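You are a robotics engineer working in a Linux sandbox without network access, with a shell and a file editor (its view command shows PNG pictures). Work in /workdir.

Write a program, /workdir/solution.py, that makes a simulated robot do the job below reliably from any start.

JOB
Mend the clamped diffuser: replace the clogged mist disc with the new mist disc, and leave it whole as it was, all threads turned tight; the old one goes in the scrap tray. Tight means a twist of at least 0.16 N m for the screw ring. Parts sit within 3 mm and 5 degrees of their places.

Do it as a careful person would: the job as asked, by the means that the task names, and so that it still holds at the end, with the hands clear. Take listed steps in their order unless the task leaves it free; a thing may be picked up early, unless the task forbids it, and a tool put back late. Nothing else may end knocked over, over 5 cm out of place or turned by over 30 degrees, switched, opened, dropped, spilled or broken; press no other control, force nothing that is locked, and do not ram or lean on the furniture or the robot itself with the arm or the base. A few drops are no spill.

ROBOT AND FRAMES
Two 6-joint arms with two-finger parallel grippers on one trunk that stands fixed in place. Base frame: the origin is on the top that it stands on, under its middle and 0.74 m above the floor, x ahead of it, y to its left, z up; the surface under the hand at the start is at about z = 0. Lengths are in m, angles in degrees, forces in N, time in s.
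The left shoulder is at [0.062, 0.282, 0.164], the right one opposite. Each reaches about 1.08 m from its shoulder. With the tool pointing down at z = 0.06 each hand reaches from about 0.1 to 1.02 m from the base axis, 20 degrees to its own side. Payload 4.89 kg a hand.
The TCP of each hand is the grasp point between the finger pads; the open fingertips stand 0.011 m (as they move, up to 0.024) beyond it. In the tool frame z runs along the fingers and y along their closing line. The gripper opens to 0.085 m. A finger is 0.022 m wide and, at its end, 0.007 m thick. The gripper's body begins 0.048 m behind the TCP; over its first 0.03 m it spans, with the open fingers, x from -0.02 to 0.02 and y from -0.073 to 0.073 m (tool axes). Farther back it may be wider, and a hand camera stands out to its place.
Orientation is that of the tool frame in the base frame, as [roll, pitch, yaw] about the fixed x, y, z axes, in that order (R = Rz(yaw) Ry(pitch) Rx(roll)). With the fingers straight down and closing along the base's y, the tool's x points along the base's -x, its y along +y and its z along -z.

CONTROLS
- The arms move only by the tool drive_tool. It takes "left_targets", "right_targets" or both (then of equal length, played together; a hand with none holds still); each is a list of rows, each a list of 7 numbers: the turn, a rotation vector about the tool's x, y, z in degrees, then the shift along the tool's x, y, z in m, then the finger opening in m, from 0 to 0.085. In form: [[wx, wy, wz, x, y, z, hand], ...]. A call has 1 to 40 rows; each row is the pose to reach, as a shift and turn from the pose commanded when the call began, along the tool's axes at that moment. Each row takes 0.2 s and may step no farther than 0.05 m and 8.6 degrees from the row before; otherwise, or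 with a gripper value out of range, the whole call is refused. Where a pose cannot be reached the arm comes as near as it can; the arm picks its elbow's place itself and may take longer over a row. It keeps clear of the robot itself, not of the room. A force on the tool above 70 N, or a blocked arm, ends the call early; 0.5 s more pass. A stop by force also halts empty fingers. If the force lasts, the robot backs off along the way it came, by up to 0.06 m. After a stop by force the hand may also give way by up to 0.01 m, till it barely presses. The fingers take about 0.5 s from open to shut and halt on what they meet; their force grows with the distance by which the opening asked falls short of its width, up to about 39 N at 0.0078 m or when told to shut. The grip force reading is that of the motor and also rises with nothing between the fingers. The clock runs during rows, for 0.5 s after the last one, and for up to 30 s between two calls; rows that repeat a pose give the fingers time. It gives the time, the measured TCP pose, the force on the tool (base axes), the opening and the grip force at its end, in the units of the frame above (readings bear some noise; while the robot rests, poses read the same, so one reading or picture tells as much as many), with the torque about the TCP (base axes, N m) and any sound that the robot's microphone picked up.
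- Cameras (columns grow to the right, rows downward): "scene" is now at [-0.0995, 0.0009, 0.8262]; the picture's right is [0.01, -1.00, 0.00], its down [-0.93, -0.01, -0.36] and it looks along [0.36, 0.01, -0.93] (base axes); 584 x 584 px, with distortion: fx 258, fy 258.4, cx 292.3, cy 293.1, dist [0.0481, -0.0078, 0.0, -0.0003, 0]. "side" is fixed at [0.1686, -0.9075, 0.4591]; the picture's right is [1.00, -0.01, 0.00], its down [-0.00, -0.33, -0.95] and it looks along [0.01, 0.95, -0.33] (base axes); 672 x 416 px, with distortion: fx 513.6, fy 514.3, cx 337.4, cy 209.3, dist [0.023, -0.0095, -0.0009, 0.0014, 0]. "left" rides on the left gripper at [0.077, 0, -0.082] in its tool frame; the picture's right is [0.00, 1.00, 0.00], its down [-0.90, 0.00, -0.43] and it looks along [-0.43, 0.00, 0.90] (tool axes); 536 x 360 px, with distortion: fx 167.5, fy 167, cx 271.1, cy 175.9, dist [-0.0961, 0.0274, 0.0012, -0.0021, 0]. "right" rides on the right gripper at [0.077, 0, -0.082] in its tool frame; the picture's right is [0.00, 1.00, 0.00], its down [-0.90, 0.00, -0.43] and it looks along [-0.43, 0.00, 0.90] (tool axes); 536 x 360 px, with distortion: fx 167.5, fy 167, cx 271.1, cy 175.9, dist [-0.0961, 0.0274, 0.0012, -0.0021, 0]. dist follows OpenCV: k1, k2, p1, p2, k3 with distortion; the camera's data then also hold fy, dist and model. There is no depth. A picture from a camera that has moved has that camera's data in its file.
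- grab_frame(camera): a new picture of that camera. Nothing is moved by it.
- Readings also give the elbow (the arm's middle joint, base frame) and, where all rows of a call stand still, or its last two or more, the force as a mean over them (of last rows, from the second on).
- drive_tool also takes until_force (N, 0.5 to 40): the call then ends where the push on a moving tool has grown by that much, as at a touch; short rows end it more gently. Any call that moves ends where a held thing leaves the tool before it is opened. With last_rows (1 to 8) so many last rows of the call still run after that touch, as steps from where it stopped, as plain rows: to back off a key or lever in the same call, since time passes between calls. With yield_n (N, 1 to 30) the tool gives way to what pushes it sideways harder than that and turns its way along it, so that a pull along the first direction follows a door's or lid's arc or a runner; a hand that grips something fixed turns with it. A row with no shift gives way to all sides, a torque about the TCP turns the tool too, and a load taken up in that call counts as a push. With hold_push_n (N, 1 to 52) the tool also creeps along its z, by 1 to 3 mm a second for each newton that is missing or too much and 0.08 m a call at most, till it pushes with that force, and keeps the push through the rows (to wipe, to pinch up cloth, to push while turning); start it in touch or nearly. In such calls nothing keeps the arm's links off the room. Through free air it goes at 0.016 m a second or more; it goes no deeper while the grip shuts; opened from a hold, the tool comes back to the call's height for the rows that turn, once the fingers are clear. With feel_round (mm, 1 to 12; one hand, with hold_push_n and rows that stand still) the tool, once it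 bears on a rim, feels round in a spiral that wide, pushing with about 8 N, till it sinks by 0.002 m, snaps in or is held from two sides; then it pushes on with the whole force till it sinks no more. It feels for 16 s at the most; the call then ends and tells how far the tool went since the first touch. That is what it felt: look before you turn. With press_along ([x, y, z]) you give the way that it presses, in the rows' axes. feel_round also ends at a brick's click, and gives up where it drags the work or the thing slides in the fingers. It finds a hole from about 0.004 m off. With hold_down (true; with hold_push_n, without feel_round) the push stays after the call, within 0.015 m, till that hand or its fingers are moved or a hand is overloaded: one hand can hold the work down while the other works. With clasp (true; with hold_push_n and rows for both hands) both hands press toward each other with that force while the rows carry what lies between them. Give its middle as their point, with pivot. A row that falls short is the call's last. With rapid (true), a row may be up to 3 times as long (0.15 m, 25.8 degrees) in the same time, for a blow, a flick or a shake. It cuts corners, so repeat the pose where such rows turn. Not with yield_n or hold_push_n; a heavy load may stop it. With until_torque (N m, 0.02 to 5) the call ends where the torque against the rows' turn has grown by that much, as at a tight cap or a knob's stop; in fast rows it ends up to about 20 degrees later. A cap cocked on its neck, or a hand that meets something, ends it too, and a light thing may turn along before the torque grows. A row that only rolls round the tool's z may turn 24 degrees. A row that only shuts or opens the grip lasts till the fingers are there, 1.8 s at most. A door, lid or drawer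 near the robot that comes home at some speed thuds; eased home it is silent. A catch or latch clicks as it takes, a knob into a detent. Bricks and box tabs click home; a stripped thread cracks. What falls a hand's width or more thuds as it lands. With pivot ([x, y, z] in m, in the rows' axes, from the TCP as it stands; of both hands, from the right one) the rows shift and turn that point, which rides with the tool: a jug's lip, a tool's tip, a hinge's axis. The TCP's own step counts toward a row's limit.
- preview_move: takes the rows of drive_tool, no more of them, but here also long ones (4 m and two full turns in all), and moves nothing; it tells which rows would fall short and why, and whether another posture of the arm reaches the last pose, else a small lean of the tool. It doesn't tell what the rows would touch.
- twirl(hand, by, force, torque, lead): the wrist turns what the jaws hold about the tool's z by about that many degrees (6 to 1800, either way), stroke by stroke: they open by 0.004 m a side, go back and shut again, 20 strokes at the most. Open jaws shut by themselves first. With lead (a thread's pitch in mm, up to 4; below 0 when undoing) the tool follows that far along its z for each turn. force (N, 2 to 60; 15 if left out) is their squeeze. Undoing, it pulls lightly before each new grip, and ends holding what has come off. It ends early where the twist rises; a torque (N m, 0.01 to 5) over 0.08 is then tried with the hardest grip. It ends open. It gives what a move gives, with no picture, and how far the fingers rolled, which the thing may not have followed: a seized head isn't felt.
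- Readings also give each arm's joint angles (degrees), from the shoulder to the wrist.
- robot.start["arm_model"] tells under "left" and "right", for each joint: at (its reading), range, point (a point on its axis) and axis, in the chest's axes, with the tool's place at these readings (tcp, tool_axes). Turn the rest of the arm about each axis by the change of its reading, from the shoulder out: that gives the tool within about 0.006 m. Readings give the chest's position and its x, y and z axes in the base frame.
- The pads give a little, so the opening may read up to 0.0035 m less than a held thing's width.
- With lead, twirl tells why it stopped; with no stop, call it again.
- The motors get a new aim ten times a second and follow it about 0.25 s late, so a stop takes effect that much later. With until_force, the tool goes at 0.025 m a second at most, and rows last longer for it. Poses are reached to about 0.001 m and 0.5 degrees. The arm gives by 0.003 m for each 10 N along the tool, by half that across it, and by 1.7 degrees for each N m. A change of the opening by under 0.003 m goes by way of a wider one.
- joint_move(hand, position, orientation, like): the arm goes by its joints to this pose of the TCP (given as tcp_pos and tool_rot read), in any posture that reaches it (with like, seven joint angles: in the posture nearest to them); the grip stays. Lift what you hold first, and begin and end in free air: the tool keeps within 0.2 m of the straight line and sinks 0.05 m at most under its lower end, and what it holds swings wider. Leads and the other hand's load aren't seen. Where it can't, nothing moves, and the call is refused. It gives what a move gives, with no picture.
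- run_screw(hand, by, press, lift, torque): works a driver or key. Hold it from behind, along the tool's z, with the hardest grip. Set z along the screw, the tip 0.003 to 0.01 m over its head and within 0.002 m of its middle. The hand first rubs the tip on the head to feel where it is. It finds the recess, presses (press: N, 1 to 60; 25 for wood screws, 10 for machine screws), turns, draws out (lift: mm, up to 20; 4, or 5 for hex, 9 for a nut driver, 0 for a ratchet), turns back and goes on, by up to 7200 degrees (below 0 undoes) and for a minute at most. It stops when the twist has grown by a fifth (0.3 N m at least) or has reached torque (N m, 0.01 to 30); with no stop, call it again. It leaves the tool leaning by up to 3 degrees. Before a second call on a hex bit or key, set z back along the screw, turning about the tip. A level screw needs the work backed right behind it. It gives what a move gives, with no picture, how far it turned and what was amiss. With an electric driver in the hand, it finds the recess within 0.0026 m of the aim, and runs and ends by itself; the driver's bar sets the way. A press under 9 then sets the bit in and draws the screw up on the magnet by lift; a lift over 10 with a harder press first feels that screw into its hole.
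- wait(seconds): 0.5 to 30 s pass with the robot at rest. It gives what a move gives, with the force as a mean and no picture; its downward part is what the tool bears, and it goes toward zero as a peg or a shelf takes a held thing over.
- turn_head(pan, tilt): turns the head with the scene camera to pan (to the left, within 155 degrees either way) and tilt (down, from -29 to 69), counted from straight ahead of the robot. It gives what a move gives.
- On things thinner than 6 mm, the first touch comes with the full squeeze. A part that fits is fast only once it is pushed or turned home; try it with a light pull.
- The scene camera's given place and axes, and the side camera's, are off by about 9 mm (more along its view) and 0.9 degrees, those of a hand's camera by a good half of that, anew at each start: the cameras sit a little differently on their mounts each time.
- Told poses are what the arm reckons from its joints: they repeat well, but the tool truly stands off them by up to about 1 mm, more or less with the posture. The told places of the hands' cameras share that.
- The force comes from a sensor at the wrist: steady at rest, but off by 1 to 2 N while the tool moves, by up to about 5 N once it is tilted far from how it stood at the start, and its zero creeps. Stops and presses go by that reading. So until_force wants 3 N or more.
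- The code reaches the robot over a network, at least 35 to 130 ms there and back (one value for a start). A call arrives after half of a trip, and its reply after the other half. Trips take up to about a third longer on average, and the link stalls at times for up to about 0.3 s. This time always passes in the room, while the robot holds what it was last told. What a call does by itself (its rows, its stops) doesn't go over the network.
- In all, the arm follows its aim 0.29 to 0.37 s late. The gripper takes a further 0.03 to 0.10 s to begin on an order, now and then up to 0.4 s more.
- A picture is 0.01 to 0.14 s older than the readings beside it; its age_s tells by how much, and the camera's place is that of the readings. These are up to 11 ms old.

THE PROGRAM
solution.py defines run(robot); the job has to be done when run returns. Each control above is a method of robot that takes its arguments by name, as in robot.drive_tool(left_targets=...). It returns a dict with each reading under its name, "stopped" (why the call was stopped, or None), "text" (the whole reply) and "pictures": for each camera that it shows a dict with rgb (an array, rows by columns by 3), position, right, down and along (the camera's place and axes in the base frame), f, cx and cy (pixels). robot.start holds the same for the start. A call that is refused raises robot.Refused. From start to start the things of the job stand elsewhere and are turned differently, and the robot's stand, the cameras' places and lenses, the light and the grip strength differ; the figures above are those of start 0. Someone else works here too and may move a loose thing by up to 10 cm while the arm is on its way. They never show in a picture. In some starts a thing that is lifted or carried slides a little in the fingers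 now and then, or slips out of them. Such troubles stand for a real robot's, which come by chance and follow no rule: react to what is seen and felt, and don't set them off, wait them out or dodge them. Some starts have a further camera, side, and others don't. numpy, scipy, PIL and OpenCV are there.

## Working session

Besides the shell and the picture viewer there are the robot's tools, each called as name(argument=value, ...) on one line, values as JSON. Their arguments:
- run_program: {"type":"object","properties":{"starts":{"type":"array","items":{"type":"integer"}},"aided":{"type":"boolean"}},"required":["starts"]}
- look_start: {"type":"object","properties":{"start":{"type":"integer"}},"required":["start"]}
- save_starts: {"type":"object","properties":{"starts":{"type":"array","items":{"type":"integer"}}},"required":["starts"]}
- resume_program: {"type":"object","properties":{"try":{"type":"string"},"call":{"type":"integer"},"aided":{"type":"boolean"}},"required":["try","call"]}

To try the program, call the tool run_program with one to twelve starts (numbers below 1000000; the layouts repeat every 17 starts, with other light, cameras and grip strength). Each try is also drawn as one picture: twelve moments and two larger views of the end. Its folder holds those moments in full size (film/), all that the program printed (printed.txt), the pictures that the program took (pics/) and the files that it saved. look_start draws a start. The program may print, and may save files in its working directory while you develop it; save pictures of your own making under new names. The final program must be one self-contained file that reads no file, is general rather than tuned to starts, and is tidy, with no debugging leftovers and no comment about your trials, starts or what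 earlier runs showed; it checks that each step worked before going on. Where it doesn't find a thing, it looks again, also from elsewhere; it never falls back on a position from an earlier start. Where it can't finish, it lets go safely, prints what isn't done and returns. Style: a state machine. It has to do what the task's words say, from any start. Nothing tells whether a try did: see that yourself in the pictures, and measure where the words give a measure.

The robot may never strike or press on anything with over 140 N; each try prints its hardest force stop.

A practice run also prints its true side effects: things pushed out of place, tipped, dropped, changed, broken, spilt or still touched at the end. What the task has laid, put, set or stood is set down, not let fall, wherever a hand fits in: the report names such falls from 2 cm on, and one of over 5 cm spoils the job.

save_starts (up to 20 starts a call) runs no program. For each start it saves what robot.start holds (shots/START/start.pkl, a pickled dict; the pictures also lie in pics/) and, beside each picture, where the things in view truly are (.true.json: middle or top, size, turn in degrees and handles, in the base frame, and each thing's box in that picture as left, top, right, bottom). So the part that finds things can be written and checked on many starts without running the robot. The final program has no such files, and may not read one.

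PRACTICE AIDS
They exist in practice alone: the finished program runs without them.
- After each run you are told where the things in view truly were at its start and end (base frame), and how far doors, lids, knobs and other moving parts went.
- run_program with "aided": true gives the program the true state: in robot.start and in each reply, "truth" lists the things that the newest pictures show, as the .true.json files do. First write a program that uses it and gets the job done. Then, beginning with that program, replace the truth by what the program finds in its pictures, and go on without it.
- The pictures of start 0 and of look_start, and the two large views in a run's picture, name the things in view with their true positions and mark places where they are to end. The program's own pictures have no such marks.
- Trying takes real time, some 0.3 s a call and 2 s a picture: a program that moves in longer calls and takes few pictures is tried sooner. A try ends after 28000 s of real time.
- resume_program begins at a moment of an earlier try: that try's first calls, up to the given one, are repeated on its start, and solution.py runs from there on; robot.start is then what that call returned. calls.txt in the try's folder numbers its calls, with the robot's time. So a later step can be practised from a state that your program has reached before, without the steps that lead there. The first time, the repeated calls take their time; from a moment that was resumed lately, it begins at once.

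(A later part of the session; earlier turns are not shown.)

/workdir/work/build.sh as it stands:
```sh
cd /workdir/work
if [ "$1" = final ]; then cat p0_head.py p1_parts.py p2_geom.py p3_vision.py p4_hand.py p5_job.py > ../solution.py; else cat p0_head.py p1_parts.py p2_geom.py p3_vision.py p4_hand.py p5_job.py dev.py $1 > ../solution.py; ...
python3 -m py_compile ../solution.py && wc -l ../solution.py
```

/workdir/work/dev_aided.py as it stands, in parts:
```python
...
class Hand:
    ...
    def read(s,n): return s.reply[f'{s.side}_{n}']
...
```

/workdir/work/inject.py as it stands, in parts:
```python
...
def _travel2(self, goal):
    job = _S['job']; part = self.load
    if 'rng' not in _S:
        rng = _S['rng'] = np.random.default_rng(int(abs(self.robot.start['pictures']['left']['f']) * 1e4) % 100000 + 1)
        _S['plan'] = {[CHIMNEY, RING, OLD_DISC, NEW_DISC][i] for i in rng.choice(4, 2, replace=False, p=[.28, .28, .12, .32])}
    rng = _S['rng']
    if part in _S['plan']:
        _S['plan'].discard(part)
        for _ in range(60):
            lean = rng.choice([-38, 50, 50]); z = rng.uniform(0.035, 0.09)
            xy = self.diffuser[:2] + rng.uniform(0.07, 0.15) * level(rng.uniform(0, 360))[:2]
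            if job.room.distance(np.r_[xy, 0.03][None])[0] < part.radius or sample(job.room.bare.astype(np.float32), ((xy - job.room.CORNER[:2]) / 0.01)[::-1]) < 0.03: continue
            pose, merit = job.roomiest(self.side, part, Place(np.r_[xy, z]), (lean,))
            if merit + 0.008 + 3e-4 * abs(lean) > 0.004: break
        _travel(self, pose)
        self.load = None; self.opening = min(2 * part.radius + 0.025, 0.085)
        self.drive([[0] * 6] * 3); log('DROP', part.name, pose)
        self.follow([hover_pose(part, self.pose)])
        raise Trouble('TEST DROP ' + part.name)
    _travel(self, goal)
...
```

```bash
cd /workdir/work; cat p5_job.py
```

```text
# ----------------------------------------------------------------------- job

OUTWARD = (95, 70, 120, 45, 145, 20)
VIEWPOINTS = ((0.42, 0.22, 0.38, (0, -140)), (0.21, 0.13, 0.35, (-115, -10)))
MOST_TRIES = 8


class Job:
    """The states of the job; each can be entered again and returns the next one."""

    def __init__(self, robot):
        self.robot = robot
        self.room = Room()
        self.hands = {side: Hand(robot, side, self.room) for side in SIGN}
        self.hand = self.hands["left"]
        self.favoured = "left"
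        self.diffuser = None
        self.tray = None
        self.places = {}
        self.yaws = {}
        self.surveys = 0
        self.searches = Counter()
        self.ring_is_on = True

    # ---- what is known about the things

    def seat(self, part):
        return Place(self.diffuser + part.seat * UP)

    def note_place(self, part, place):
        self.places[part] = place
        top = place.foot[2] + part.waist + part.depth(-place.axis)
        self.room.posts[part.name] = (*place.foot[:2], part.span if place.tilt % 180 else part.radius, top)

    def forget_place(self, part):
        self.places.pop(part, None)
        self.room.posts.pop(part.name, None)

    def note_diffuser(self, foot):
        self.diffuser = foot
        self.room.posts.update(plate=(*foot[:2], 0.072, 0.008), clamp=(*foot[:2], 0.058, 0.04),
                               body=(*foot[:2], 0.043, NECK_TOP))

    def note_tray(self, middle):
        self.tray = Place(middle + TRAY_FLOOR * UP)
        self.room.posts["tray"] = (*middle[:2], 1.15 * TRAY_RADIUS, TRAY_RIM)

    def beneath(self, foot):
        """The names of the things that stand at this very place."""
        return [name for name, (x, y, _, _) in self.room.posts.items() if np.hypot(x - foot[0], y - foot[1]) < 0.015]

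    # ---- looking

    def survey(self):
        """Views from high up by both hands, from other points each time."""
        aside = 0.05 * min(self.surveys, 1) * level(137.0 * self.surveys)
        self.surveys += 1
        self.rest_arms({hand: 20 for hand in sorted(self.hands.values(), key=lambda h: -SIGN[h.side] * h.position[1])})
        views = []
        for hand in self.hands.values():
            sign, taken = SIGN[hand.side], []
            for x, y, z, wrists in VIEWPOINTS:
                for wrist in wrists:
                    hand.travel(upright(hand.side, aside + [x, sign * y, z], sign * wrist))
                    taken.append(hand.look())
            hand.rest(OUTWARD[0])
            if hand.camera.table_colour is None:
                hand.camera.learn_table(taken)
            views += taken
        return views

    def look_around(self, middle):
        """Views to all sides by the working hand, from where there is room for them."""
        hand, views = self.hand, []
        poses = np.array([upright(hand.side, middle, wrist) for wrist in (0, -115, 115)])
        for pose in poses[self.room.clearance(hand.side, poses, WIDE_OPEN) > 0.006]:
            with suppress(Trouble):
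                hand.travel(pose)
                hand.grip(WIDE_OPEN)
                views.append(hand.look())
        return views

    def viewpoints(self, part, floor):
        """Up to four near poses with room and a clear view of a point of the floor, from different sides."""
        side = self.hand.side
        poses = np.array([hover_pose(part, grasp_pose(part, Place(floor), heading(side, floor) + wrist, lean), gap)
                          for gap in (0.055, 0.1, 0.16) for lean in (0, -24, 24, 48) for wrist in range(-150, 151, 20)])
        eyes, target = poses[:, :3] + tool_frame(poses) @ EYE, floor + part.radius * UP
        usable = (self.room.clearance(side, poses, WIDE_OPEN) > 0.008) & self.room.in_sight(eyes, target)
        drawbacks = 3 * np.linalg.norm(eyes - target, axis=1) + 0.006 * np.abs(poses[:, 4])
        sights, apart, chosen = unit(eyes - target), 0.6 * usable, []
        while len(chosen) < 4 and apart.max() > 0.2:
            best = np.argmax(np.where(apart > 0.2, apart - drawbacks, -np.inf))
            chosen.append(poses[best])
            apart = np.minimum(apart, np.linalg.norm(sights - sights[best], axis=1))
        return sorted(chosen, key=lambda pose: pose[3], reverse=bool(self.hand.pose[3] > heading(side, floor)))

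    def examine(self, part, floor):
        """The place of a part near a point of its floor, or None; unless it stands upright, several views tell."""
        _, place = self.hover(part, Place(floor))
        if place and place.on_table:
            return place
        hand, views = self.hand, []
        for pose in self.viewpoints(part, floor):
            with suppress(Trouble):
                hand.travel(pose)
                hand.grip(WIDE_OPEN)
                views.append(hand.look())
        if len(views) < 2:
            return None
        place, quality = recognise(views, part, floor)
        too_deep = not place.on_table and not place.tilt and place.foot[2] < part.seat - 0.002
        return place if quality > RECOGNISED and not too_deep else None

    def search(self, part):
        """Finds a missing part: first from afar, then closely wherever it seems to be."""
        self.searches[part] += 1
        middles = [np.r_[self.hand.position[:2], 0.2], self.diffuser + 0.28 * UP, None, None]
        for middle in middles if self.searches[part] <= MOST_TRIES else []:
            for floor in self.room.sightings(self.survey() if middle is None else self.look_around(middle), part)[:3]:
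                with suppress(Trouble):
                    if place := self.examine(part, floor):
                        return place
        raise Lost(f"the {part.name} is lost")

    def wrists_round(self, z, count):
        """Evenly spread wrist angles with most room for the working hand at height z over the diffuser."""
        hand = self.hand
        sets = [first + np.arange(count) * 90.0 for first in np.arange(-160.0, 161 - 90 * (count - 1), 5)]
        gaps = [self.room.clearance(hand.side, [upright(hand.side, self.diffuser + z * UP, wrist) for wrist in wrists],
                                    hand.opening, ignore=self.beneath(self.diffuser)).min() for wrists in sets]
        return sets[np.argmax(np.minimum(gaps, AMPLE) - 1e-5 * np.abs(np.mean(sets, axis=1)))]

    def calibrate(self):
        """Calibrates the working hand's camera; the hand then knows the diffuser's place exactly."""
        hand = self.hand
        hand.grip(WIDE_OPEN)
        hand.travel(upright(hand.side, self.diffuser + 0.25 * UP))
        views = [hand.look()]
        guess, _ = locate(views, BODY, self.diffuser, LEVEL, (0.035, 0.035))
        for wrist in self.wrists_round(0.18, 4):
            hand.travel(upright(hand.side, guess + 0.18 * UP, wrist))
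            views.append(hand.look())
        foot, quality = calibrate(views, guess)
        if quality < SEEN:
            hand.camera.mount = np.zeros(6)
            raise Trouble("the diffuser is not where it seemed to be")
        hand.diffuser = foot

    def inspect(self, part):
        """How far a part stands off its seat, seen from two sides; None if it is not there."""
        hand, views = self.hand, []
        seat = hand.diffuser + part.seat * UP
        z = part.seat + part.height + 0.045
        poses = [upright(hand.side, hand.diffuser + z * UP, wrist) for wrist in self.wrists_round(z, 2)]
        for pose in sorted(poses, key=lambda pose: abs(pose[3] - hand.pose[3])):
            hand.travel(pose)
            views.append(hand.look())
        foot, quality = locate(views, part.circles, seat + 0.004 * UP, np.eye(3), (0.005, 0.005, 0.008))
        if quality < SEEN or part is NEW_DISC and views[0].faces_right(foot + part.waist * UP, UP) < -0.3:
            return None
        self.note_place(part, Place(foot))
        return foot - seat

    # ---- choosing hands, poses and spots

    def roomiest(self, side, part, place, leans=(0,), outward=None):
        """The best pose for holding a part at a place, and its merit: the room that it leaves, less drawbacks.

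        A part that has tipped over is held across its axis, and so that it can be set down nearer to upright.
        Otherwise the yaw that held it there before is preferred, so that it comes back unturned.
        """
        hand, facing = self.hands[side], heading(side, place.foot)
        former = self.yaws.get((part, place.on_table)) if place.yaw is None else place.yaw
        yaws = facing + np.arange(-150, 151, 15) + (0 if former is None else (former - facing + 7.5) % 15 - 7.5)
        poses = np.array([grasp_pose(part, place, yaw, lean) for lean in leans for yaw in yaws
                          if place.yaw is None or (yaw - place.yaw + 1) % 180 < 2])
        other = None if outward is None else resting_pose(OTHER[side], outward)
        gaps = np.min([self.room.clearance(side, way, 2 * part.radius + SLACK, None, self.beneath(place.foot), other)
                       for way in (poses, [hover_pose(part, pose) for pose in poses])], axis=0)
        twist = np.abs(poses[:, 3] - facing - (hand.pose[3] - heading(side, hand.pose)) / 2)
        merits = np.minimum(gaps, AMPLE) - 2e-5 * twist - 0.008 * (poses[:, 4] != 0) - 3e-4 * np.abs(poses[:, 4])
        if place.tilt:
            rests = np.array([abs(best_rest(place.skew(*pose[3:]))[0]) for pose in poses])
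            merits += 0.06 * (gaps > 0.002) * (np.ceil(abs(place.tilt) / 90) - rests / 90)
        elif former is not None:
            merits += 0.01 * (gaps > 0.003) * ((poses[:, 3] - former + 1) % 360 < 2)
        for failed in hand.unreached:
            if np.linalg.norm(failed[:2] - place.foot[:2]) < 0.04 + 0.002 * abs(failed[4]):
                merits -= 0.006 + 0.02 * (np.abs(poses[:, 3:] - failed[3:]) < [35, 6]).all(1)
        return poses[merits.argmax()], merits.max()

    def favour(self, part, goal):
        """Favours the hand with more room for a part at goal, or else the one nearer to the diffuser."""
        self.favoured = max(SIGN, key=lambda side: self.roomiest(side, part, goal, outward=OUTWARD[0])[1]
                            + 0.007 * (SIGN[side] * self.diffuser[1] > 0))

    @staticmethod
    def rest_arms(outwards):
        """Brings both arms to rest, in the given order or else the other way round."""
        first, second = outwards
        with suppress(Trouble):
            first.rest(outwards[first])
        second.rest(outwards[second])
        first.rest(outwards[first])

    def use(self, side, outward=OUTWARD[0]):
        """Makes a hand the working one, with the other arm turned out of its way."""
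        hand, other = self.hands[side], self.hands[OTHER[side]]
        if hand.diffuser is None and outward != OUTWARD[0]:
            self.use(side)
        if other.outward != outward:
            self.rest_arms({hand: hand.outward or 20, other: outward})
        self.hand = hand
        if hand.diffuser is None:
            self.calibrate()

    def choose_grasp(self, part, place):
        """Takes the hand with most room at a part for the working one, and gives its grasp."""
        leans = (0, -12, 12, -24, 24, *((LEAN_UP, LEAN_DOWN) if place.tilt else ())) if place.on_table else (0,)
        choices = []
        for side in SIGN:
            for rank, outward in enumerate(OUTWARD):
                pose, merit = self.roomiest(side, part, place, leans, outward)
                choices.append((merit - 0.0005 * rank - 0.007 * (side != self.favoured), merit, side, outward, pose))
        _, merit, side, outward, pose = max(choices, key=lambda choice: choice[0])
        if merit < -0.03:
            self.forget_place(part)
            raise Trouble(f"no hand has room to take the {part.name}")
        self.use(side, outward)
        return pose

    def free_spot(self):
        """A place and pose for the load on a bare spot near the diffuser, where it can be taken up again."""
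        hand, part = self.hand, self.hand.load
        tilt, lean = best_rest(hand.skew)
        spots = self.room.points[::2, ::2, 0].reshape(-1, 3)
        gaps = np.minimum(self.room.bare[::2, ::2].ravel(), self.room.distance(spots + 0.005 * UP))
        gaps -= part.span if tilt else part.radius
        merits = np.minimum(gaps, 0.045) - 0.12 * np.linalg.norm(spots - self.diffuser, axis=1)
        choices = []
        for index in [index for index in np.argsort(-merits) if gaps[index] > 0.012][:80]:
            place = Place.lying(part, spots[index], tilt)
            pose, merit = self.roomiest(hand.side, part, place, (lean,))
            if tilt % 180:
                place = replace(place, yaw=pose[3])
            _, later = self.roomiest(self.favoured, part, place, (LEAN_UP, LEAN_DOWN) if tilt else (0,), OUTWARD[0])
            choices.append((merits[index] + merit + later, place, pose))
        if not choices:
            raise Trouble(f"there is no free spot for the {part.name}")
        return max(choices, key=lambda choice: choice[0])[1:]

    # ---- handling parts

    def hover(self, part, expected):
        """Looks from just above for a part; gives the grasp for the expected place, and the place seen, if any."""
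        pose = self.choose_grasp(part, expected)
        hand = self.hand
        hand.rise(expected.foot[2] + part.height + 0.03)
        hand.grip(2 * part.radius + SLACK)
        hand.travel(hover_pose(part, pose))
        return pose, hand.see(part, expected, 0.03)

    def descend(self, part, place, pose, look_again):
        """Brings the open fingers down round a part; draws them back if they meet something or it has gone."""
        hand = self.hand
        hand.follow([hover_pose(part, pose)])
        if not hand.follow([pose], 0.005, until_force=2 * TOUCH):
            hand.unreached.append(pose)
        elif not look_again or hand.see(part, place, 0.003, GLIMPSED):
            return True
        hand.follow([hover_pose(part, pose)], 0.01)
        return False

    def reach(self, part):
        """Brings the open fingers round a part, wherever it has got to; gives its place."""
        for attempt in range(5):
            missing = part not in self.places
            if missing:
                self.note_place(part, self.search(part))
            expected = self.places[part]
            pose, seen = self.hover(part, expected)
            if not seen and not missing:
                self.forget_place(part)
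                continue
            place = seen or expected
            self.note_place(part, place)
            look_again = place.on_table and not place.tilt and not missing and attempt == 0
            if (np.linalg.norm(place.foot - expected.foot) < 0.012
                    and self.descend(part, place, grasp_pose(part, place, *pose[3:]), look_again)):
                return place
        raise Trouble(f"the fingers did not get round the {part.name}")

    def lift(self, part, place):
        """Shuts the fingers on a part and lifts it clear of its place."""
        hand, foot = self.hand, place.foot
        hand.grip(2 * part.radius - SQUEEZE)
        self.forget_place(part)
        if not hand.grips(part):
            raise Trouble(f"the fingers missed the {part.name}")
        hand.load, hand.skew = part, place.skew(*hand.pose[3:])
        hand.hold = (foot + part.waist * UP - hand.position) @ hand.frame * [1, 0, 1]
        self.yaws.setdefault((part, place.on_table), hand.pose[3])
        top = max([foot[2], *[self.room.posts[name][3] for name in self.beneath(foot)]])
        if not hand.follow([shifted(hand.pose, (top - foot[2] + (0.035 if place.tilt else 0.02)) * UP)], 0.008):
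            raise Trouble(f"the {part.name} did not come free")

    def take(self, part, goal):
        """Gets a part upright into a hand that has room at goal, setting it down in between if need be."""
        self.favour(part, goal)
        for _ in range(6):
            if self.hand.load is not part:
                self.lift(part, self.reach(part))
            side = self.hand.side
            if abs(self.hand.skew) < 3 and (side == self.favoured or self.roomiest(side, part, goal)[1] > 0.002):
                return
            self.set_aside()
        raise Trouble(f"the {part.name} could not be brought to its place")

    def let_go(self, place):
        hand, part = self.hand, self.hand.load
        hand.load = None
        hand.grip(2 * part.radius + SLACK)
        self.note_place(part, place)
        self.yaws[part, place.on_table] = hand.pose[3]
        hand.follow([hover_pose(part, hand.pose)], 0.01)

    def set_down(self, place, pose):
        """Lowers the load onto a surface and lets go."""
        hand, part = self.hand, self.hand.load
        hand.travel(shifted(pose, 0.016 * UP))
        hand.lower(0.026)
        if hand.position[2] > pose[2] + 0.012:
            self.room.posts[f"thing at {place.foot}"] = (*place.foot[:2], 0.02, hand.position[2] - pose[2])
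            raise Trouble(f"something is under the {part.name}")
        self.let_go(place)

    def set_aside(self):
        self.set_down(*self.free_spot())

    def insert(self, part, rest):
        """Brings a part down onto the diffuser until its foot is at height rest, and lets go."""
        self.take(part, Place(self.diffuser + rest * UP))
        hand = self.hand
        goal = Place(hand.diffuser + rest * UP)
        top = max(self.room.posts[name][3] for name in self.beneath(self.diffuser))
        pose, _ = self.roomiest(hand.side, part, goal)
        hand.travel(shifted(pose, (top + 0.016 - rest) * UP))
        self.places[part] = goal
        hand.watch_load()
        for _ in range(2):
            hand.follow([np.r_[hand.position + hand.diffuser + (top + 0.005) * UP - hand.load_foot, pose[3:]]], 0.004)
        hand.lower(top + 0.005 - rest + 0.007)
        hand.watch_load()
        if hand.load_foot[2] > rest + 0.002:
            hand.drive(np.zeros((3, 6)), hold_push_n=8, feel_round=3)
            hand.watch_load()
        self.let_go(Place(hand.load_foot))

    def require_seated(self, part):
        offset = self.inspect(part)
        if offset is None or np.linalg.norm(offset[:2]) > 0.0025 or abs(offset[2]) > 0.002:
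            raise Trouble(f"the {part.name} does not sit in its place")

    def undo_ring(self):
        """Unscrews the ring and lifts it off."""
        place = self.reach(RING)
        hand = self.hand
        for _ in range(4):
            if not place.on_table:
                hand.twirl(-1260)
            if place.on_table or "come off" in hand.stopped:
                self.ring_is_on = False
                self.lift(RING, place if place.on_table else Place(hand.position - RING.grasp * UP))
                return
        raise Trouble("the screw ring does not come off")

    # ---- states

    def find_things(self):
        """finding the diffuser, the tray and the new disc"""
        for hand in self.hands.values():
            hand.rise(0.33)
        views = self.survey()
        diffusers = likely_places(views, "white", BODY_RADIUS, 0.1)
        trays = likely_places(views, "red", TRAY_RADIUS, TRAY_RIM / 2)
        for view in views:
            self.room.carve(view)
        if not diffusers or not trays:
            raise Trouble("the diffuser or the tray was not seen")
        self.note_diffuser(diffusers[0])
        self.note_tray(trays[0])
        self.note_place(CHIMNEY, self.seat(CHIMNEY))
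        discs = likely_places(views, NEW_DISC.colour, NEW_DISC.radius, 0.7 * NEW_DISC.height)
        for foot in [foot for foot in discs if np.linalg.norm(foot - self.diffuser) < FAR][:1]:
            self.note_place(NEW_DISC, Place(foot))
        self.room.map_clutter()
        self.favour(CHIMNEY, self.seat(CHIMNEY))
        self.use(self.favoured)
        self.note_diffuser(self.hand.diffuser)
        for part in (CHIMNEY, RING, OLD_DISC):
            self.note_place(part, self.seat(part))
        return self.remove_chimney

    def remove_chimney(self):
        """taking off the chimney"""
        self.take(CHIMNEY, self.seat(CHIMNEY))
        self.set_aside()
        return self.remove_ring

    def remove_ring(self):
        """unscrewing the ring"""
        if self.ring_is_on:
            self.undo_ring()
        self.take(RING, self.seat(RING))
        self.set_aside()
        return self.scrap_old_disc

    def scrap_old_disc(self):
        """putting the clogged disc in the scrap tray"""
        self.take(OLD_DISC, self.tray)
        hand = self.hand
        for _ in range(3):
            pose, _ = self.roomiest(hand.side, OLD_DISC, self.tray)
            hand.travel(shifted(pose, 0.08 * UP))
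            trays = likely_places([hand.look()], "red", TRAY_RADIUS, TRAY_RIM / 2)
            if not trays:
                self.set_aside()
                for middle in likely_places(self.survey(), "red", TRAY_RADIUS, TRAY_RIM / 2)[:1]:
                    self.note_tray(middle)
                raise Trouble("the tray is not where it was")
            if np.linalg.norm(trays[0][:2] - self.tray.foot[:2]) < 0.02:
                break
            self.note_tray(trays[0])
        self.set_down(self.tray, pose)
        if not hand.see(OLD_DISC, self.tray, 0.02):
            raise Trouble("the clogged disc is not seen in the tray")
        return self.insert_new_disc

    def insert_new_disc(self):
        """putting in the new disc"""
        self.insert(NEW_DISC, NEW_DISC.seat)
        self.require_seated(NEW_DISC)
        return self.set_on_ring

    def set_on_ring(self):
        """setting the ring on its thread"""
        if self.ring_is_on:
            self.undo_ring()
        self.insert(RING, RING.seat + THREAD_LENGTH)
        offset = self.inspect(RING)
        if offset is None or np.linalg.norm(offset[:2]) > 0.003 or not -0.002 < offset[2] < THREAD_LENGTH + 0.003:
            raise Trouble("the screw ring does not rest on its thread")
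        return self.tighten_ring

    def tighten_ring(self):
        """tightening the ring"""
        place = self.reach(RING)
        hand = self.hand
        if place.tilt or np.linalg.norm((place.foot - hand.diffuser)[:2]) > 0.004:
            return self.set_on_ring
        self.ring_is_on = True
        hand.follow([shifted(hand.pose, (hand.diffuser - hand.position) * [1, 1, 0])])
        stops = 0
        for _ in range(6):
            hand.twirl(1260, torque=TIGHT)
            stops = stops + 1 if "torque asked for" in hand.stopped else 0
            if stops == 2:
                break
        hand.follow([hover_pose(RING, hand.pose)], 0.01)
        offset = self.inspect(RING)
        if offset is None or stops < 2 or abs(offset[2]) > 0.002:
            return self.set_on_ring
        return self.replace_chimney

    def replace_chimney(self):
        """putting back the chimney"""
        self.insert(CHIMNEY, CHIMNEY.seat)
        self.require_seated(CHIMNEY)
        return None

    # ---- running

    def free_hand(self):
        """After trouble: draws back from whatever the fingers are at, keeping a load."""
        hand = self.hand
        with suppress(Trouble, self.robot.Refused):
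            if not hand.load:
                hand.grip(min(max(hand.opening, hand.width + SLACK), WIDE_OPEN))
            hand.rise(min(hand.position[2] + 0.03, HIGH_Z))

    def withdraw(self):
        """Sets down what is still held and takes the hands clear."""
        for _ in range(3):
            with suppress(Trouble, self.robot.Refused):
                if self.hand.load:
                    self.set_aside()
                self.hand.rest(20)
                return
            self.free_hand()

    def run(self):
        states = [self.find_things, self.remove_chimney, self.remove_ring, self.scrap_old_disc,
                  self.insert_new_disc, self.set_on_ring, self.tighten_ring, self.replace_chimney]
        state, tries = states[0], Counter()
        while state and tries[state] < MOST_TRIES:
            tries[state] += 1
            try:
                state = state()
            except (Trouble, Lost, self.robot.Refused) as trouble:
                print(f"While {state.__doc__}: {trouble}.")
                self.free_hand()
                if isinstance(trouble, Lost):
                    break
        self.withdraw()
        if state:
            print("Not done: " + "; ".join(left.__doc__ for left in states[states.index(state):]) + ".")
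        else:
            print("The diffuser is mended.")


def run(robot):
    Job(robot).run()
```

```bash
cd /workdir/work; python3 - <<'E'
s=open('inject.py').read()
s=s.replace("int(abs(self.robot.start['pictures']['left']['f']) * 1e4) % 100000 + 1","int(self.robot.start['pictures']['scene']['rgb'].astype(np.int64).sum()) + 1")
s=s.replace("p=[.28, .28, .12, .32]","p=[.2, .36, .16, .28]")
open('inject.py','w').write(s)
E
sh build.sh inject.py; ls /workdir/runs | tail -20
```

```text
1479 ../solution.py
017_start27
017_start28
017_start3
017_start4
017_start5
017_start6
017_start7
017_start9
018_start0
018_start1
018_start12
018_start2
018_start27
018_start28
018_start3
018_start4
018_start5
018_start6
018_start7
018_start9
```

run_program(starts=[0,1,2,3,4,5,6,7,9,12,27,28], aided=true)

```text
start 0: the program ran to its end; ended at 462 s after 170 calls; force stops 0; side effects: none; picture: runs/019_start0/film.png
truly, at the start (base frame, m): mist disc middle [0.049, 0.184, 0.009], turned -109.0 degrees; diffuser chimney middle [0.12, 0.05, 0.108], turned -90.0 degrees; scrap tray top [0.17, -0.23, 0.004], turned -94.0 degrees; kitchen roll middle [0.51, 0.36, 0.115], turned -50.0 degrees; leaflet middle [0.377, -0.037, 0.133], turned -88.0 degrees
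truly, at the end (base frame, m): mist disc middle [0.219, 0.282, 0.012], turned 137.0 degrees; screw ring middle [0.2, -0.08, 0.011], turned -75.0 degrees; diffuser chimney middle [0.2, 0.18, 0.032], turned -90.0 degrees; clogged mist disc middle [0.169, -0.234, 0.013], turned -129.0 degrees; scrap tray top [0.17, -0.23, 0.004], turned -94.0 degrees
While taking off the chimney: TEST DROP chimney.
While putting in the new disc: TEST DROP new disc.
While putting in the new disc: the right arm found no way through.
Not done: putting in the new disc; setting the ring on its thread; tightening the ring; putting back the chimney.

start 1: the program ran to its end; ended at 706 s after 244 calls; force stops 0; side effects: none; picture: runs/019_start1/film.png
truly, at the start (base frame, m): mist disc middle [0.211, 0.233, 0.009], turned 60.0 degrees; screw ring middle [0.12, 0.05, 0.09], turned -90.0 degrees; diffuser chimney middle [0.12, 0.05, 0.108], turned -90.0 degrees; scrap tray top [0.17, -0.23, 0.004], turned -94.0 degrees; kitchen roll middle [0.51, 0.36, 0.115], turned -50.0 degrees; leaflet middle [0.428, 0.007, 0.133], turned -105.0 degrees
truly, at the end (base frame, m): mist disc middle [0.119, 0.05, 0.089], turned 168.0 degrees; screw ring middle [0.12, 0.05, 0.09], turned -100.0 degrees; diffuser chimney middle [0.119, 0.049, 0.108], turned -86.0 degrees; clogged mist disc middle [0.166, -0.232, 0.013], turned -90.0 degrees; scrap tray top [0.17, -0.23, 0.004], turned -94.0 degrees; kitchen roll middle [0.51, 0.36, 0.115], turned -50.0 degrees; bean tin middle [0.1, -1.07, 0.025], turned -82.0 degrees
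While putting the clogged disc in the scrap tray: TEST DROP clogged disc.
While putting in the new disc: TEST DROP new disc.
The diffuser is mended.

start 2: the program ran to its end; ended at 577 s after 200 calls; force stops 1, the hardest at 70 N; side effects: none; picture: runs/019_start2/film.png
truly, at the start (base frame, m): mist disc middle [0.03, 0.195, 0.009], turned -145.0 degrees; screw ring middle [0.12, 0.15, 0.09], turned -90.0 degrees; diffuser chimney middle [0.12, 0.15, 0.108], turned -90.0 degrees; clogged mist disc middle [0.12, 0.15, 0.089], turned -90.0 degrees; scrap tray top [0.17, -0.13, 0.004], turned -94.0 degrees; kitchen roll middle [0.51, 0.46, 0.115], turned -50.0 degrees; leaflet middle [0.402, 0.09, 0.133], turned -101.0 degrees
truly, at the end (base frame, m): mist disc middle [0.03, 0.195, 0.009], turned -145.0 degrees; screw ring middle [0.221, 0.04, 0.011], turned -29.0 degrees; diffuser chimney middle [-0.02, 0.119, 0.032], turned -165.0 degrees; clogged mist disc middle [0.085, 0.1, 0.018], turned -111.0 degrees; scrap tray top [0.17, -0.13, 0.004], turned -94.0 degrees; kitchen roll middle [0.51, 0.46, 0.115], turned -50.0 degrees; bean tin middle [0.1, -0.97, 0.025], turned -82.0 degrees
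While putting the clogged disc in the scrap tray: TEST DROP clogged disc.
While putting the clogged disc in the scrap tray: the left arm found no way through.
While putting the clogged disc in the scrap tray: the right arm found no way through.
While putting the clogged disc in the scrap tray: no hand has room to take the clogged disc.
Not done: putting the clogged disc in the scrap tray; putting in the new disc; setting the ring on its thread; tightening the ring

start 3: the program ran to its end; ended at 496 s after 190 calls; force stops 0; side effects: mist chimney on the floor; picture: runs/019_start3/film.png
truly, at the start (base frame, m): mist disc middle [0.063, 0.298, 0.009], turned -77.0 degrees; screw ring middle [0.07, 0.1, 0.09], turned -90.0 degrees; diffuser chimney middle [0.07, 0.1, 0.108], turned -90.0 degrees; clogged mist disc middle [0.07, 0.1, 0.089], turned -90.0 degrees; scrap tray top [0.12, -0.18, 0.004], turned -94.0 degrees; kitchen roll middle [0.46, 0.41, 0.115], turned -50.0 degrees; leaflet middle [0.339, 0.022, 0.133], turned -105.0 degrees
truly, at the end (base frame, m): mist disc middle [0.063, 0.298, 0.009], turned -77.0 degrees; screw ring middle [0.07, 0.1, 0.09], turned -90.0 degrees; diffuser chimney middle [0.562, -0.72, -0.711], turned -173.0 degrees; clogged mist disc middle [0.07, 0.1, 0.089], turned -90.0 degrees; scrap tray top [0.12, -0.18, 0.004], turned -94.0 degrees
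While taking off the chimney: TEST DROP chimney.
While taking off the chimney: the chimney is lost.
Not done: taking off the chimney; unscrewing the ring; putting the clogged disc in the scrap tray; putting in the new disc; settin

start 4: the program ran to its end; ended at 808 s after 263 calls; force stops 0; side effects: none; picture: runs/019_start4/film.png
truly, at the start (base frame, m): mist disc middle [0.264, -0.387, 0.009], turned 28.0 degrees; screw ring middle [0.08, -0.15, 0.09], turned 90.0 degrees; diffuser chimney middle [0.08, -0.15, 0.108], turned 90.0 degrees; clogged mist disc middle [0.08, -0.15, 0.089], turned 90.0 degrees; scrap tray top [0.03, 0.13, 0.004], turned 86.0 degrees
truly, at the end (base frame, m): mist disc middle [0.08, -0.149, 0.089], turned 23.0 degrees; screw ring middle [0.08, -0.15, 0.09], turned -33.0 degrees; diffuser chimney middle [0.08, -0.15, 0.108], turned 96.0 degrees; clogged mist disc middle [0.028, 0.131, 0.013], turned 96.0 degrees; scrap tray top [0.03, 0.13, 0.004], turned 86.0 degrees
While taking off the chimney: TEST DROP chimney.
While unscrewing the ring: TEST DROP screw ring.
The diffuser is mended.

start 5: the program ran to its end; ended at 1190 s after 616 calls; force stops 0; side effects: none; picture: runs/019_start5/film.png
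truly, at the start (base frame, m): screw ring middle [0.07, 0.15, 0.09], turned -90.0 degrees; diffuser chimney middle [0.07, 0.15, 0.108], turned -90.0 degrees; clogged mist disc middle [0.07, 0.15, 0.089], turned -90.0 degrees; scrap tray top [0.12, -0.13, 0.004], turned -94.0 degrees; kitchen roll middle [0.46, 0.46, 0.115], turned -50.0 degrees
truly, at the end (base frame, m): screw ring middle [0.139, 0.018, 0.011], turned -178.0 degrees; diffuser chimney middle [-0.08, 0.16, 0.032], turned -168.0 degrees; clogged mist disc middle [0.07, 0.15, 0.089], turned -90.0 degrees; scrap tray top [0.12, -0.13, 0.004], turned -94.0 degrees; kitchen roll middle [0.46, 0.46, 0.115], turned -50.0 degrees; bean tin middle [0.05, -0.97, 0.025], turned -82.0 degrees
While unscrewing the ring: TEST DROP screw ring.
While unscrewing the ring: the screw ring could not be brought to its place.
Not done: unscrewing the ring; putting the clogged disc in the scrap tray; putting in the new disc; setting the ring on its thread

start 6: the program ran to its end; ended at 691 s after 258 calls; force stops 0; side effects: none; picture: runs/019_start6/film.png
truly, at the start (base frame, m): mist disc middle [0.221, 0.249, 0.009], turned -121.0 degrees; screw ring middle [0.12, 0.05, 0.09], turned -90.0 degrees; diffuser chimney middle [0.12, 0.05, 0.108], turned -90.0 degrees; clogged mist disc middle [0.12, 0.05, 0.089], turned -90.0 degrees; scrap tray top [0.17, -0.23, 0.004], turned -94.0 degrees; kitchen roll middle [0.51, 0.36, 0.115], turned -50.0 degrees; leaflet middle [0.387, -0.033, 0.133], turned -80.0 degrees
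truly, at the end (base frame, m): mist disc middle [0.121, 0.05, 0.089], turned 177.0 degrees; screw ring middle [0.12, 0.05, 0.09], turned 152.0 degrees; diffuser chimney middle [0.12, 0.05, 0.108], turned -90.0 degrees; clogged mist disc middle [0.172, -0.227, 0.013], turned -9.0 degrees; scrap tray top [0.17, -0.231, 0.004], turned -94.0 degrees; kitchen roll middle [0.51, 0.36, 0.115], turned -50.0 degrees; bean tin middle [0.1, -1.07, 0.025], turned -82.0 degrees
While unscrewing the ring: TEST DROP screw ring.
While putting the clogged disc in the scrap tray: TEST DROP clogged disc.
While putting the clogged disc in the scrap tray: the fingers missed the clogged disc.
The diffuser is mended.

start 7: the program ran to its end; ended at 813 s after 295 calls; force stops 0; side effects: none; picture: runs/019_start7/film.png
truly, at the start (base frame, m): mist disc middle [0.181, 0.289, 0.009], turned 125.0 degrees; diffuser chimney middle [0.12, 0.15, 0.108], turned -90.0 degrees; scrap tray top [0.17, -0.13, 0.004], turned -94.0 degrees; kitchen roll middle [0.51, 0.46, 0.115], turned -50.0 degrees; leaflet middle [0.385, 0.023, 0.133], turned -94.0 degrees; scrap tray middle [0.17, -0.13, 0.013], turned -94.0 degrees
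truly, at the end (base frame, m): mist disc middle [0.072, 0.06, 0.012], turned -126.0 degrees; screw ring middle [-0.02, 0.159, 0.011], turned -71.0 degrees; diffuser chimney middle [0.2, 0.02, 0.032], turned -138.0 degrees; clogged mist disc middle [0.167, -0.128, 0.013], turned -122.0 degrees; scrap tray top [0.17, -0.13, 0.004], turned -94.0 degrees
While unscrewing the ring: TEST DROP screw ring.
While putting in the new disc: TEST DROP new disc.
While putting in the new disc: no hand has room to take the new disc.
Not done: putting in the new disc; setting the ring on its thread; tightening the ring; putting back the chimney.

start 9: the program ran to its end; ended at 758 s after 253 calls; force stops 0; side effects: none; picture: runs/019_start9/film.png
truly, at the start (base frame, m): mist disc middle [0.219, -0.151, 0.009], turned 22.0 degrees; screw ring middle [0.13, -0.1, 0.09], turned 90.0 degrees; diffuser chimney middle [0.13, -0.1, 0.108], turned 90.0 degrees; clogged mist disc middle [0.13, -0.1, 0.089], turned 90.0 degrees; scrap tray top [0.08, 0.18, 0.004], turned 86.0 degrees
truly, at the end (base frame, m): mist disc middle [0.13, -0.1, 0.089], turned -2.0 degrees; screw ring middle [0.13, -0.1, 0.09], turned 28.0 degrees; diffuser chimney middle [0.13, -0.1, 0.108], turned 91.0 degrees; clogged mist disc middle [0.079, 0.182, 0.013], turned 157.0 degrees; scrap tray top [0.08, 0.18, 0.004], turned 86.0 degrees
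While unscrewing the ring: TEST DROP screw ring.
While putting in the new disc: TEST DROP new disc.
The diffuser is mended.

start 12: the program ran to its end; ended at 665 s after 229 calls; force stops 0; side effects: none; picture: runs/019_start12/film.png
truly, at the start (base frame, m): mist disc middle [0.171, 0.174, 0.009], turned 77.0 degrees; screw ring middle [0.07, 0.1, 0.09], turned -90.0 degrees; diffuser chimney middle [0.07, 0.1, 0.108], turned -90.0 degrees; clogged mist disc middle [0.07, 0.1, 0.089], turned -90.0 degrees; scrap tray top [0.12, -0.18, 0.004], turned -94.0 degrees; kitchen roll middle [0.46, 0.41, 0.115], turned -50.0 degrees; leaflet middle [0.369, -0.016, 0.133], turned -85.0 degrees
truly, at the end (base frame, m): mist disc middle [0.171, 0.174, 0.009], turned 77.0 degrees; screw ring middle [0.18, 0.0, 0.011], turned 22.0 degrees; diffuser chimney middle [-0.06, 0.18, 0.032], turned -128.0 degrees; clogged mist disc middle [0.064, 0.001, 0.012], turned -145.0 degrees; scrap tray top [0.12, -0.18, 0.004], turned -94.0 degrees; kitchen roll middle [0.46, 0.41, 0.115], turned -50.0 degrees; bean tin middle [0.05, -1.02, 0.025], turned -82.0 degrees
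While putting the clogged disc in the scrap tray: TEST DROP clogged disc.
While putting the clogged disc in the scrap tray: no hand has room to take the clogged disc.
While putting the clogged disc in the scrap tray: the clogged disc is lost.
Not done: putting the clogged disc in the scrap tray; putting in the new disc; setting the ring on its thread; tightening the ring

start 27: the program ran to its end; ended at 617 s after 213 calls; force stops 0; side effects: none; picture: runs/019_start27/film.png
truly, at the start (base frame, m): mist disc middle [0.076, 0.237, 0.009], turned -123.0 degrees; screw ring middle [0.07, 0.1, 0.09], turned -90.0 degrees; diffuser chimney middle [0.07, 0.1, 0.108], turned -90.0 degrees; clogged mist disc middle [0.07, 0.1, 0.089], turned -90.0 degrees; scrap tray top [0.12, -0.18, 0.004], turned -94.0 degrees; leaflet middle [0.409, 0.035, 0.133], turned -90.0 degrees; kitchen roll middle [0.46, 0.41, 0.115], turned -50.0 degrees
truly, at the end (base frame, m): mist disc middle [0.07, 0.101, 0.089], turned 17.0 degrees; screw ring middle [0.07, 0.1, 0.09], turned 36.0 degrees; diffuser chimney middle [0.07, 0.099, 0.108], turned -90.0 degrees; clogged mist disc middle [0.119, -0.181, 0.013], turned -139.0 degrees; scrap tray top [0.12, -0.18, 0.004], turned -94.0 degrees; kitchen roll middle [0.46, 0.41, 0.115], turned -50.0 degrees; bean tin middle [0.05, -1.02, 0.025], turned -82.0 degrees
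While putting the clogged disc in the scrap tray: TEST DROP clogged disc.
While putting in the new disc: TEST DROP new disc.
The diffuser is mended.

start 28: the program ran to its end; ended at 642 s after 221 calls; force stops 0; side effects: none; picture: runs/019_start28/film.png
truly, at the start (base frame, m): mist disc middle [0.207, 0.1, 0.009], turned -37.0 degrees; screw ring middle [0.12, 0.15, 0.09], turned -90.0 degrees; diffuser chimney middle [0.12, 0.15, 0.108], turned -90.0 degrees; clogged mist disc middle [0.12, 0.15, 0.089], turned -90.0 degrees; scrap tray top [0.17, -0.13, 0.004], turned -94.0 degrees; leaflet middle [0.422, 0.102, 0.133], turned -106.0 degrees; kitchen roll middle [0.51, 0.46, 0.115], turned -50.0 degrees
truly, at the end (base frame, m): mist disc middle [0.12, 0.151, 0.089], turned -42.0 degrees; screw ring middle [0.12, 0.15, 0.09], turned 14.0 degrees; diffuser chimney middle [0.119, 0.151, 0.108], turned 108.0 degrees; clogged mist disc middle [0.169, -0.128, 0.013], turned -47.0 degrees; scrap tray top [0.17, -0.13, 0.004], turned -94.0 degrees; kitchen roll middle [0.51, 0.46, 0.115], turned -50.0 degrees; bean tin middle [0.1, -0.97, 0.025], turned -82.0 degrees
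While taking off the chimney: TEST DROP chimney.
While putting the clogged disc in the scrap tray: TEST DROP clogged disc.
The diffuser is mended.
```

```bash
cd /workdir/runs; sed -n '/DROP new disc/,$p' 019_start0/log.txt | cut -c1-220 | head -90
```

```text
  355 DROP new disc [  0.0993   0.1584   0.1186 103.4405 -38.    ]
  356 insert_new_disc () TROUBLE TEST DROP new disc
  356 PRINT While putting in the new disc: TEST DROP new disc.
  362       truth 31 mist disc ([0.083, 0.22, 0.012], 91)
  375    sightings 33 [[0.08, 0.22, 0.0], [-0.08, -0.28, 0.0]]
  375 choose_grasp  (new disc, P[0.08 0.22 0.  ] t0 yNone) -> [ 0.08    0.22    0.0335 78.1003  0.    ] cpu0.3
  382    locate 34 see [0.084  0.2225 0.    ] d [4.  2.5 0. ] q0.27
  400    recognise 4 (P[0.0826 0.2187 0.0032] t90 y106, 0.7430)
  400 examine  (new disc, [0.08 0.22 0.  ]) -> P[0.0826 0.2187 0.0032] t90 y106 cpu4.1
  400 search  (new disc) -> P[0.0826 0.2187 0.0032] t90 y106 cpu4.6
  400 choose_grasp  (new disc, P[0.0826 0.2187 0.0032] t90 y106) -> [  0.0826   0.2188   0.0327 105.5043   0.    ] cpu0.0
  410    locate 39 see [0.085  0.21   0.0121] d [-0. -0.  0.] q0.88
  417 lift  (new disc, P[0.0826 0.2187 0.0032] t90 y106) -> None cpu0.0
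  417 free_spot  () -> (P[0.22   0.28   0.0029] t90 y48, [ 0.2202  0.2802  0.0324 48.1003  0.4532]) cpu0.8
  424    stop right [0.2201, 0.2811, 0.0337] [-0.2, -0.1, 1.6] 0.0235 stopped in row 10 (right hand): touch  
  425    stop right [0.2202, 0.2812, 0.0337] [-0.1, -0.3, 1.3] 0.0235 stopped in row 4 (right hand): touch  
  432    follow right False [  0.1543  -0.88     0.4    -95.       0.    ] err [  0.0649   1.1607  -0.1673 143.4009   0.5   ] ['right hand out of reach, approached as far as the arm can: row 5 (row 5: the arm would meet 
  432 choose_grasp (new disc, P[0.22   0.28   0.0029] t90 y48) TROUBLE the right arm found no way through
  432 insert_new_disc () TROUBLE the right arm found no way through
  432 PRINT While putting in the new disc: the right arm found no way through.
  435    follow right False [ 0.2193  0.2807  0.2626 48.4009  0.5   ] err [ 0.    0.   -0.03  0.    0.  ] ['right hand out of reach, approached as far as the arm can: row 1 (row 1: the arm would meet the other arm; short
  437    follow right False [  0.1543  -0.88     0.4    -95.       0.    ] err [  0.065    1.1607  -0.1674 143.4009   0.5   ] ['right hand out of reach, approached as far as the arm can: row 1 (row 1: the arm would meet 
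  437 choose_grasp (new disc, P[0.22   0.28   0.0029] t90 y48) TROUBLE the right arm found no way through
  437 insert_new_disc () TROUBLE the right arm found no way through
  437 PRINT While putting in the new disc: the right arm found no way through.
  439    follow right False [ 0.2193  0.2807  0.2626 48.4009  0.5   ] err [ 0.    0.   -0.03  0.    0.  ] ['right hand out of reach, approached as far as the arm can: row 1 (row 1: the arm would meet the other arm; short
  441    follow right False [  0.1543  -0.88     0.4    -95.       0.    ] err [  0.065    1.1607  -0.1674 143.4009   0.5   ] ['right hand out of reach, approached as far as the arm can: row 1 (row 1: the arm would meet 
  441 choose_grasp (new disc, P[0.22   0.28   0.0029] t90 y48) TROUBLE the right arm found no way through
  441 insert_new_disc () TROUBLE the right arm found no way through
  441 PRINT While putting in the new disc: the right arm found no way through.
  443    follow right False [ 0.2193  0.2807  0.2626 48.4009  0.5   ] err [ 0.    0.   -0.03  0.    0.  ] ['right hand out of reach, approached as far as the arm can: row 1 (row 1: the arm would meet the other arm; short
  445    follow right False [  0.1543  -0.88     0.4    -95.       0.    ] err [  0.065    1.1607  -0.1674 143.4009   0.5   ] ['right hand out of reach, approached as far as the arm can: row 1 (row 1: the arm would meet 
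  445 choose_grasp (new disc, P[0.22   0.28   0.0029] t90 y48) TROUBLE the right arm found no way through
  445 insert_new_disc () TROUBLE the right arm found no way through
  445 PRINT While putting in the new disc: the right arm found no way through.
  446    follow right False [ 0.2193  0.2807  0.2626 48.4009  0.5   ] err [ 0.    0.   -0.03  0.    0.  ] ['right hand out of reach, approached as far as the arm can: row 1 (row 1: the arm would meet the other arm; short
  448    follow right False [  0.1543  -0.88     0.4    -95.       0.    ] err [  0.065    1.1607  -0.1674 143.4009   0.5   ] ['right hand out of reach, approached as far as the arm can: row 1 (row 1: the arm would meet 
  448 choose_grasp (new disc, P[0.22   0.28   0.0029] t90 y48) TROUBLE the right arm found no way through
  448 insert_new_disc () TROUBLE the right arm found no way through
  448 PRINT While putting in the new disc: the right arm found no way through.
  449    follow right False [ 0.2193  0.2807  0.2626 48.4009  0.5   ] err [ 0.    0.   -0.03  0.    0.  ] ['right hand out of reach, approached as far as the arm can: row 1 (row 1: the arm would meet the other arm; short
  451    follow right False [  0.1543  -0.88     0.4    -95.       0.    ] err [  0.065    1.1607  -0.1674 143.4009   0.5   ] ['right hand out of reach, approached as far as the arm can: row 1 (row 1: the arm would meet 
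  451 choose_grasp (new disc, P[0.22   0.28   0.0029] t90 y48) TROUBLE the right arm found no way through
  451 insert_new_disc () TROUBLE the right arm found no way through
  451 PRINT While putting in the new disc: the right arm found no way through.
  452    follow right False [ 0.2193  0.2807  0.2626 48.4009  0.5   ] err [ 0.    0.   -0.03  0.    0.  ] ['right hand out of reach, approached as far as the arm can: row 1 (row 1: the arm would meet the other arm; short
  454    follow right False [  0.1543  -0.88     0.4    -95.       0.    ] err [  0.065    1.1607  -0.1674 143.4009   0.5   ] ['right hand out of reach, approached as far as the arm can: row 1 (row 1: the arm would meet 
  454 choose_grasp (new disc, P[0.22   0.28   0.0029] t90 y48) TROUBLE the right arm found no way through
  454 insert_new_disc () TROUBLE the right arm found no way through
  454 PRINT While putting in the new disc: the right arm found no way through.
  455    follow right False [ 0.2193  0.2807  0.2626 48.4009  0.5   ] err [ 0.    0.   -0.03  0.    0.  ] ['right hand out of reach, approached as far as the arm can: row 1 (row 1: the arm would meet the other arm; short
  462 PRINT Not done: putting in the new disc; setting the ring on its thread; tightening the ring; putting back the chimney.
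```

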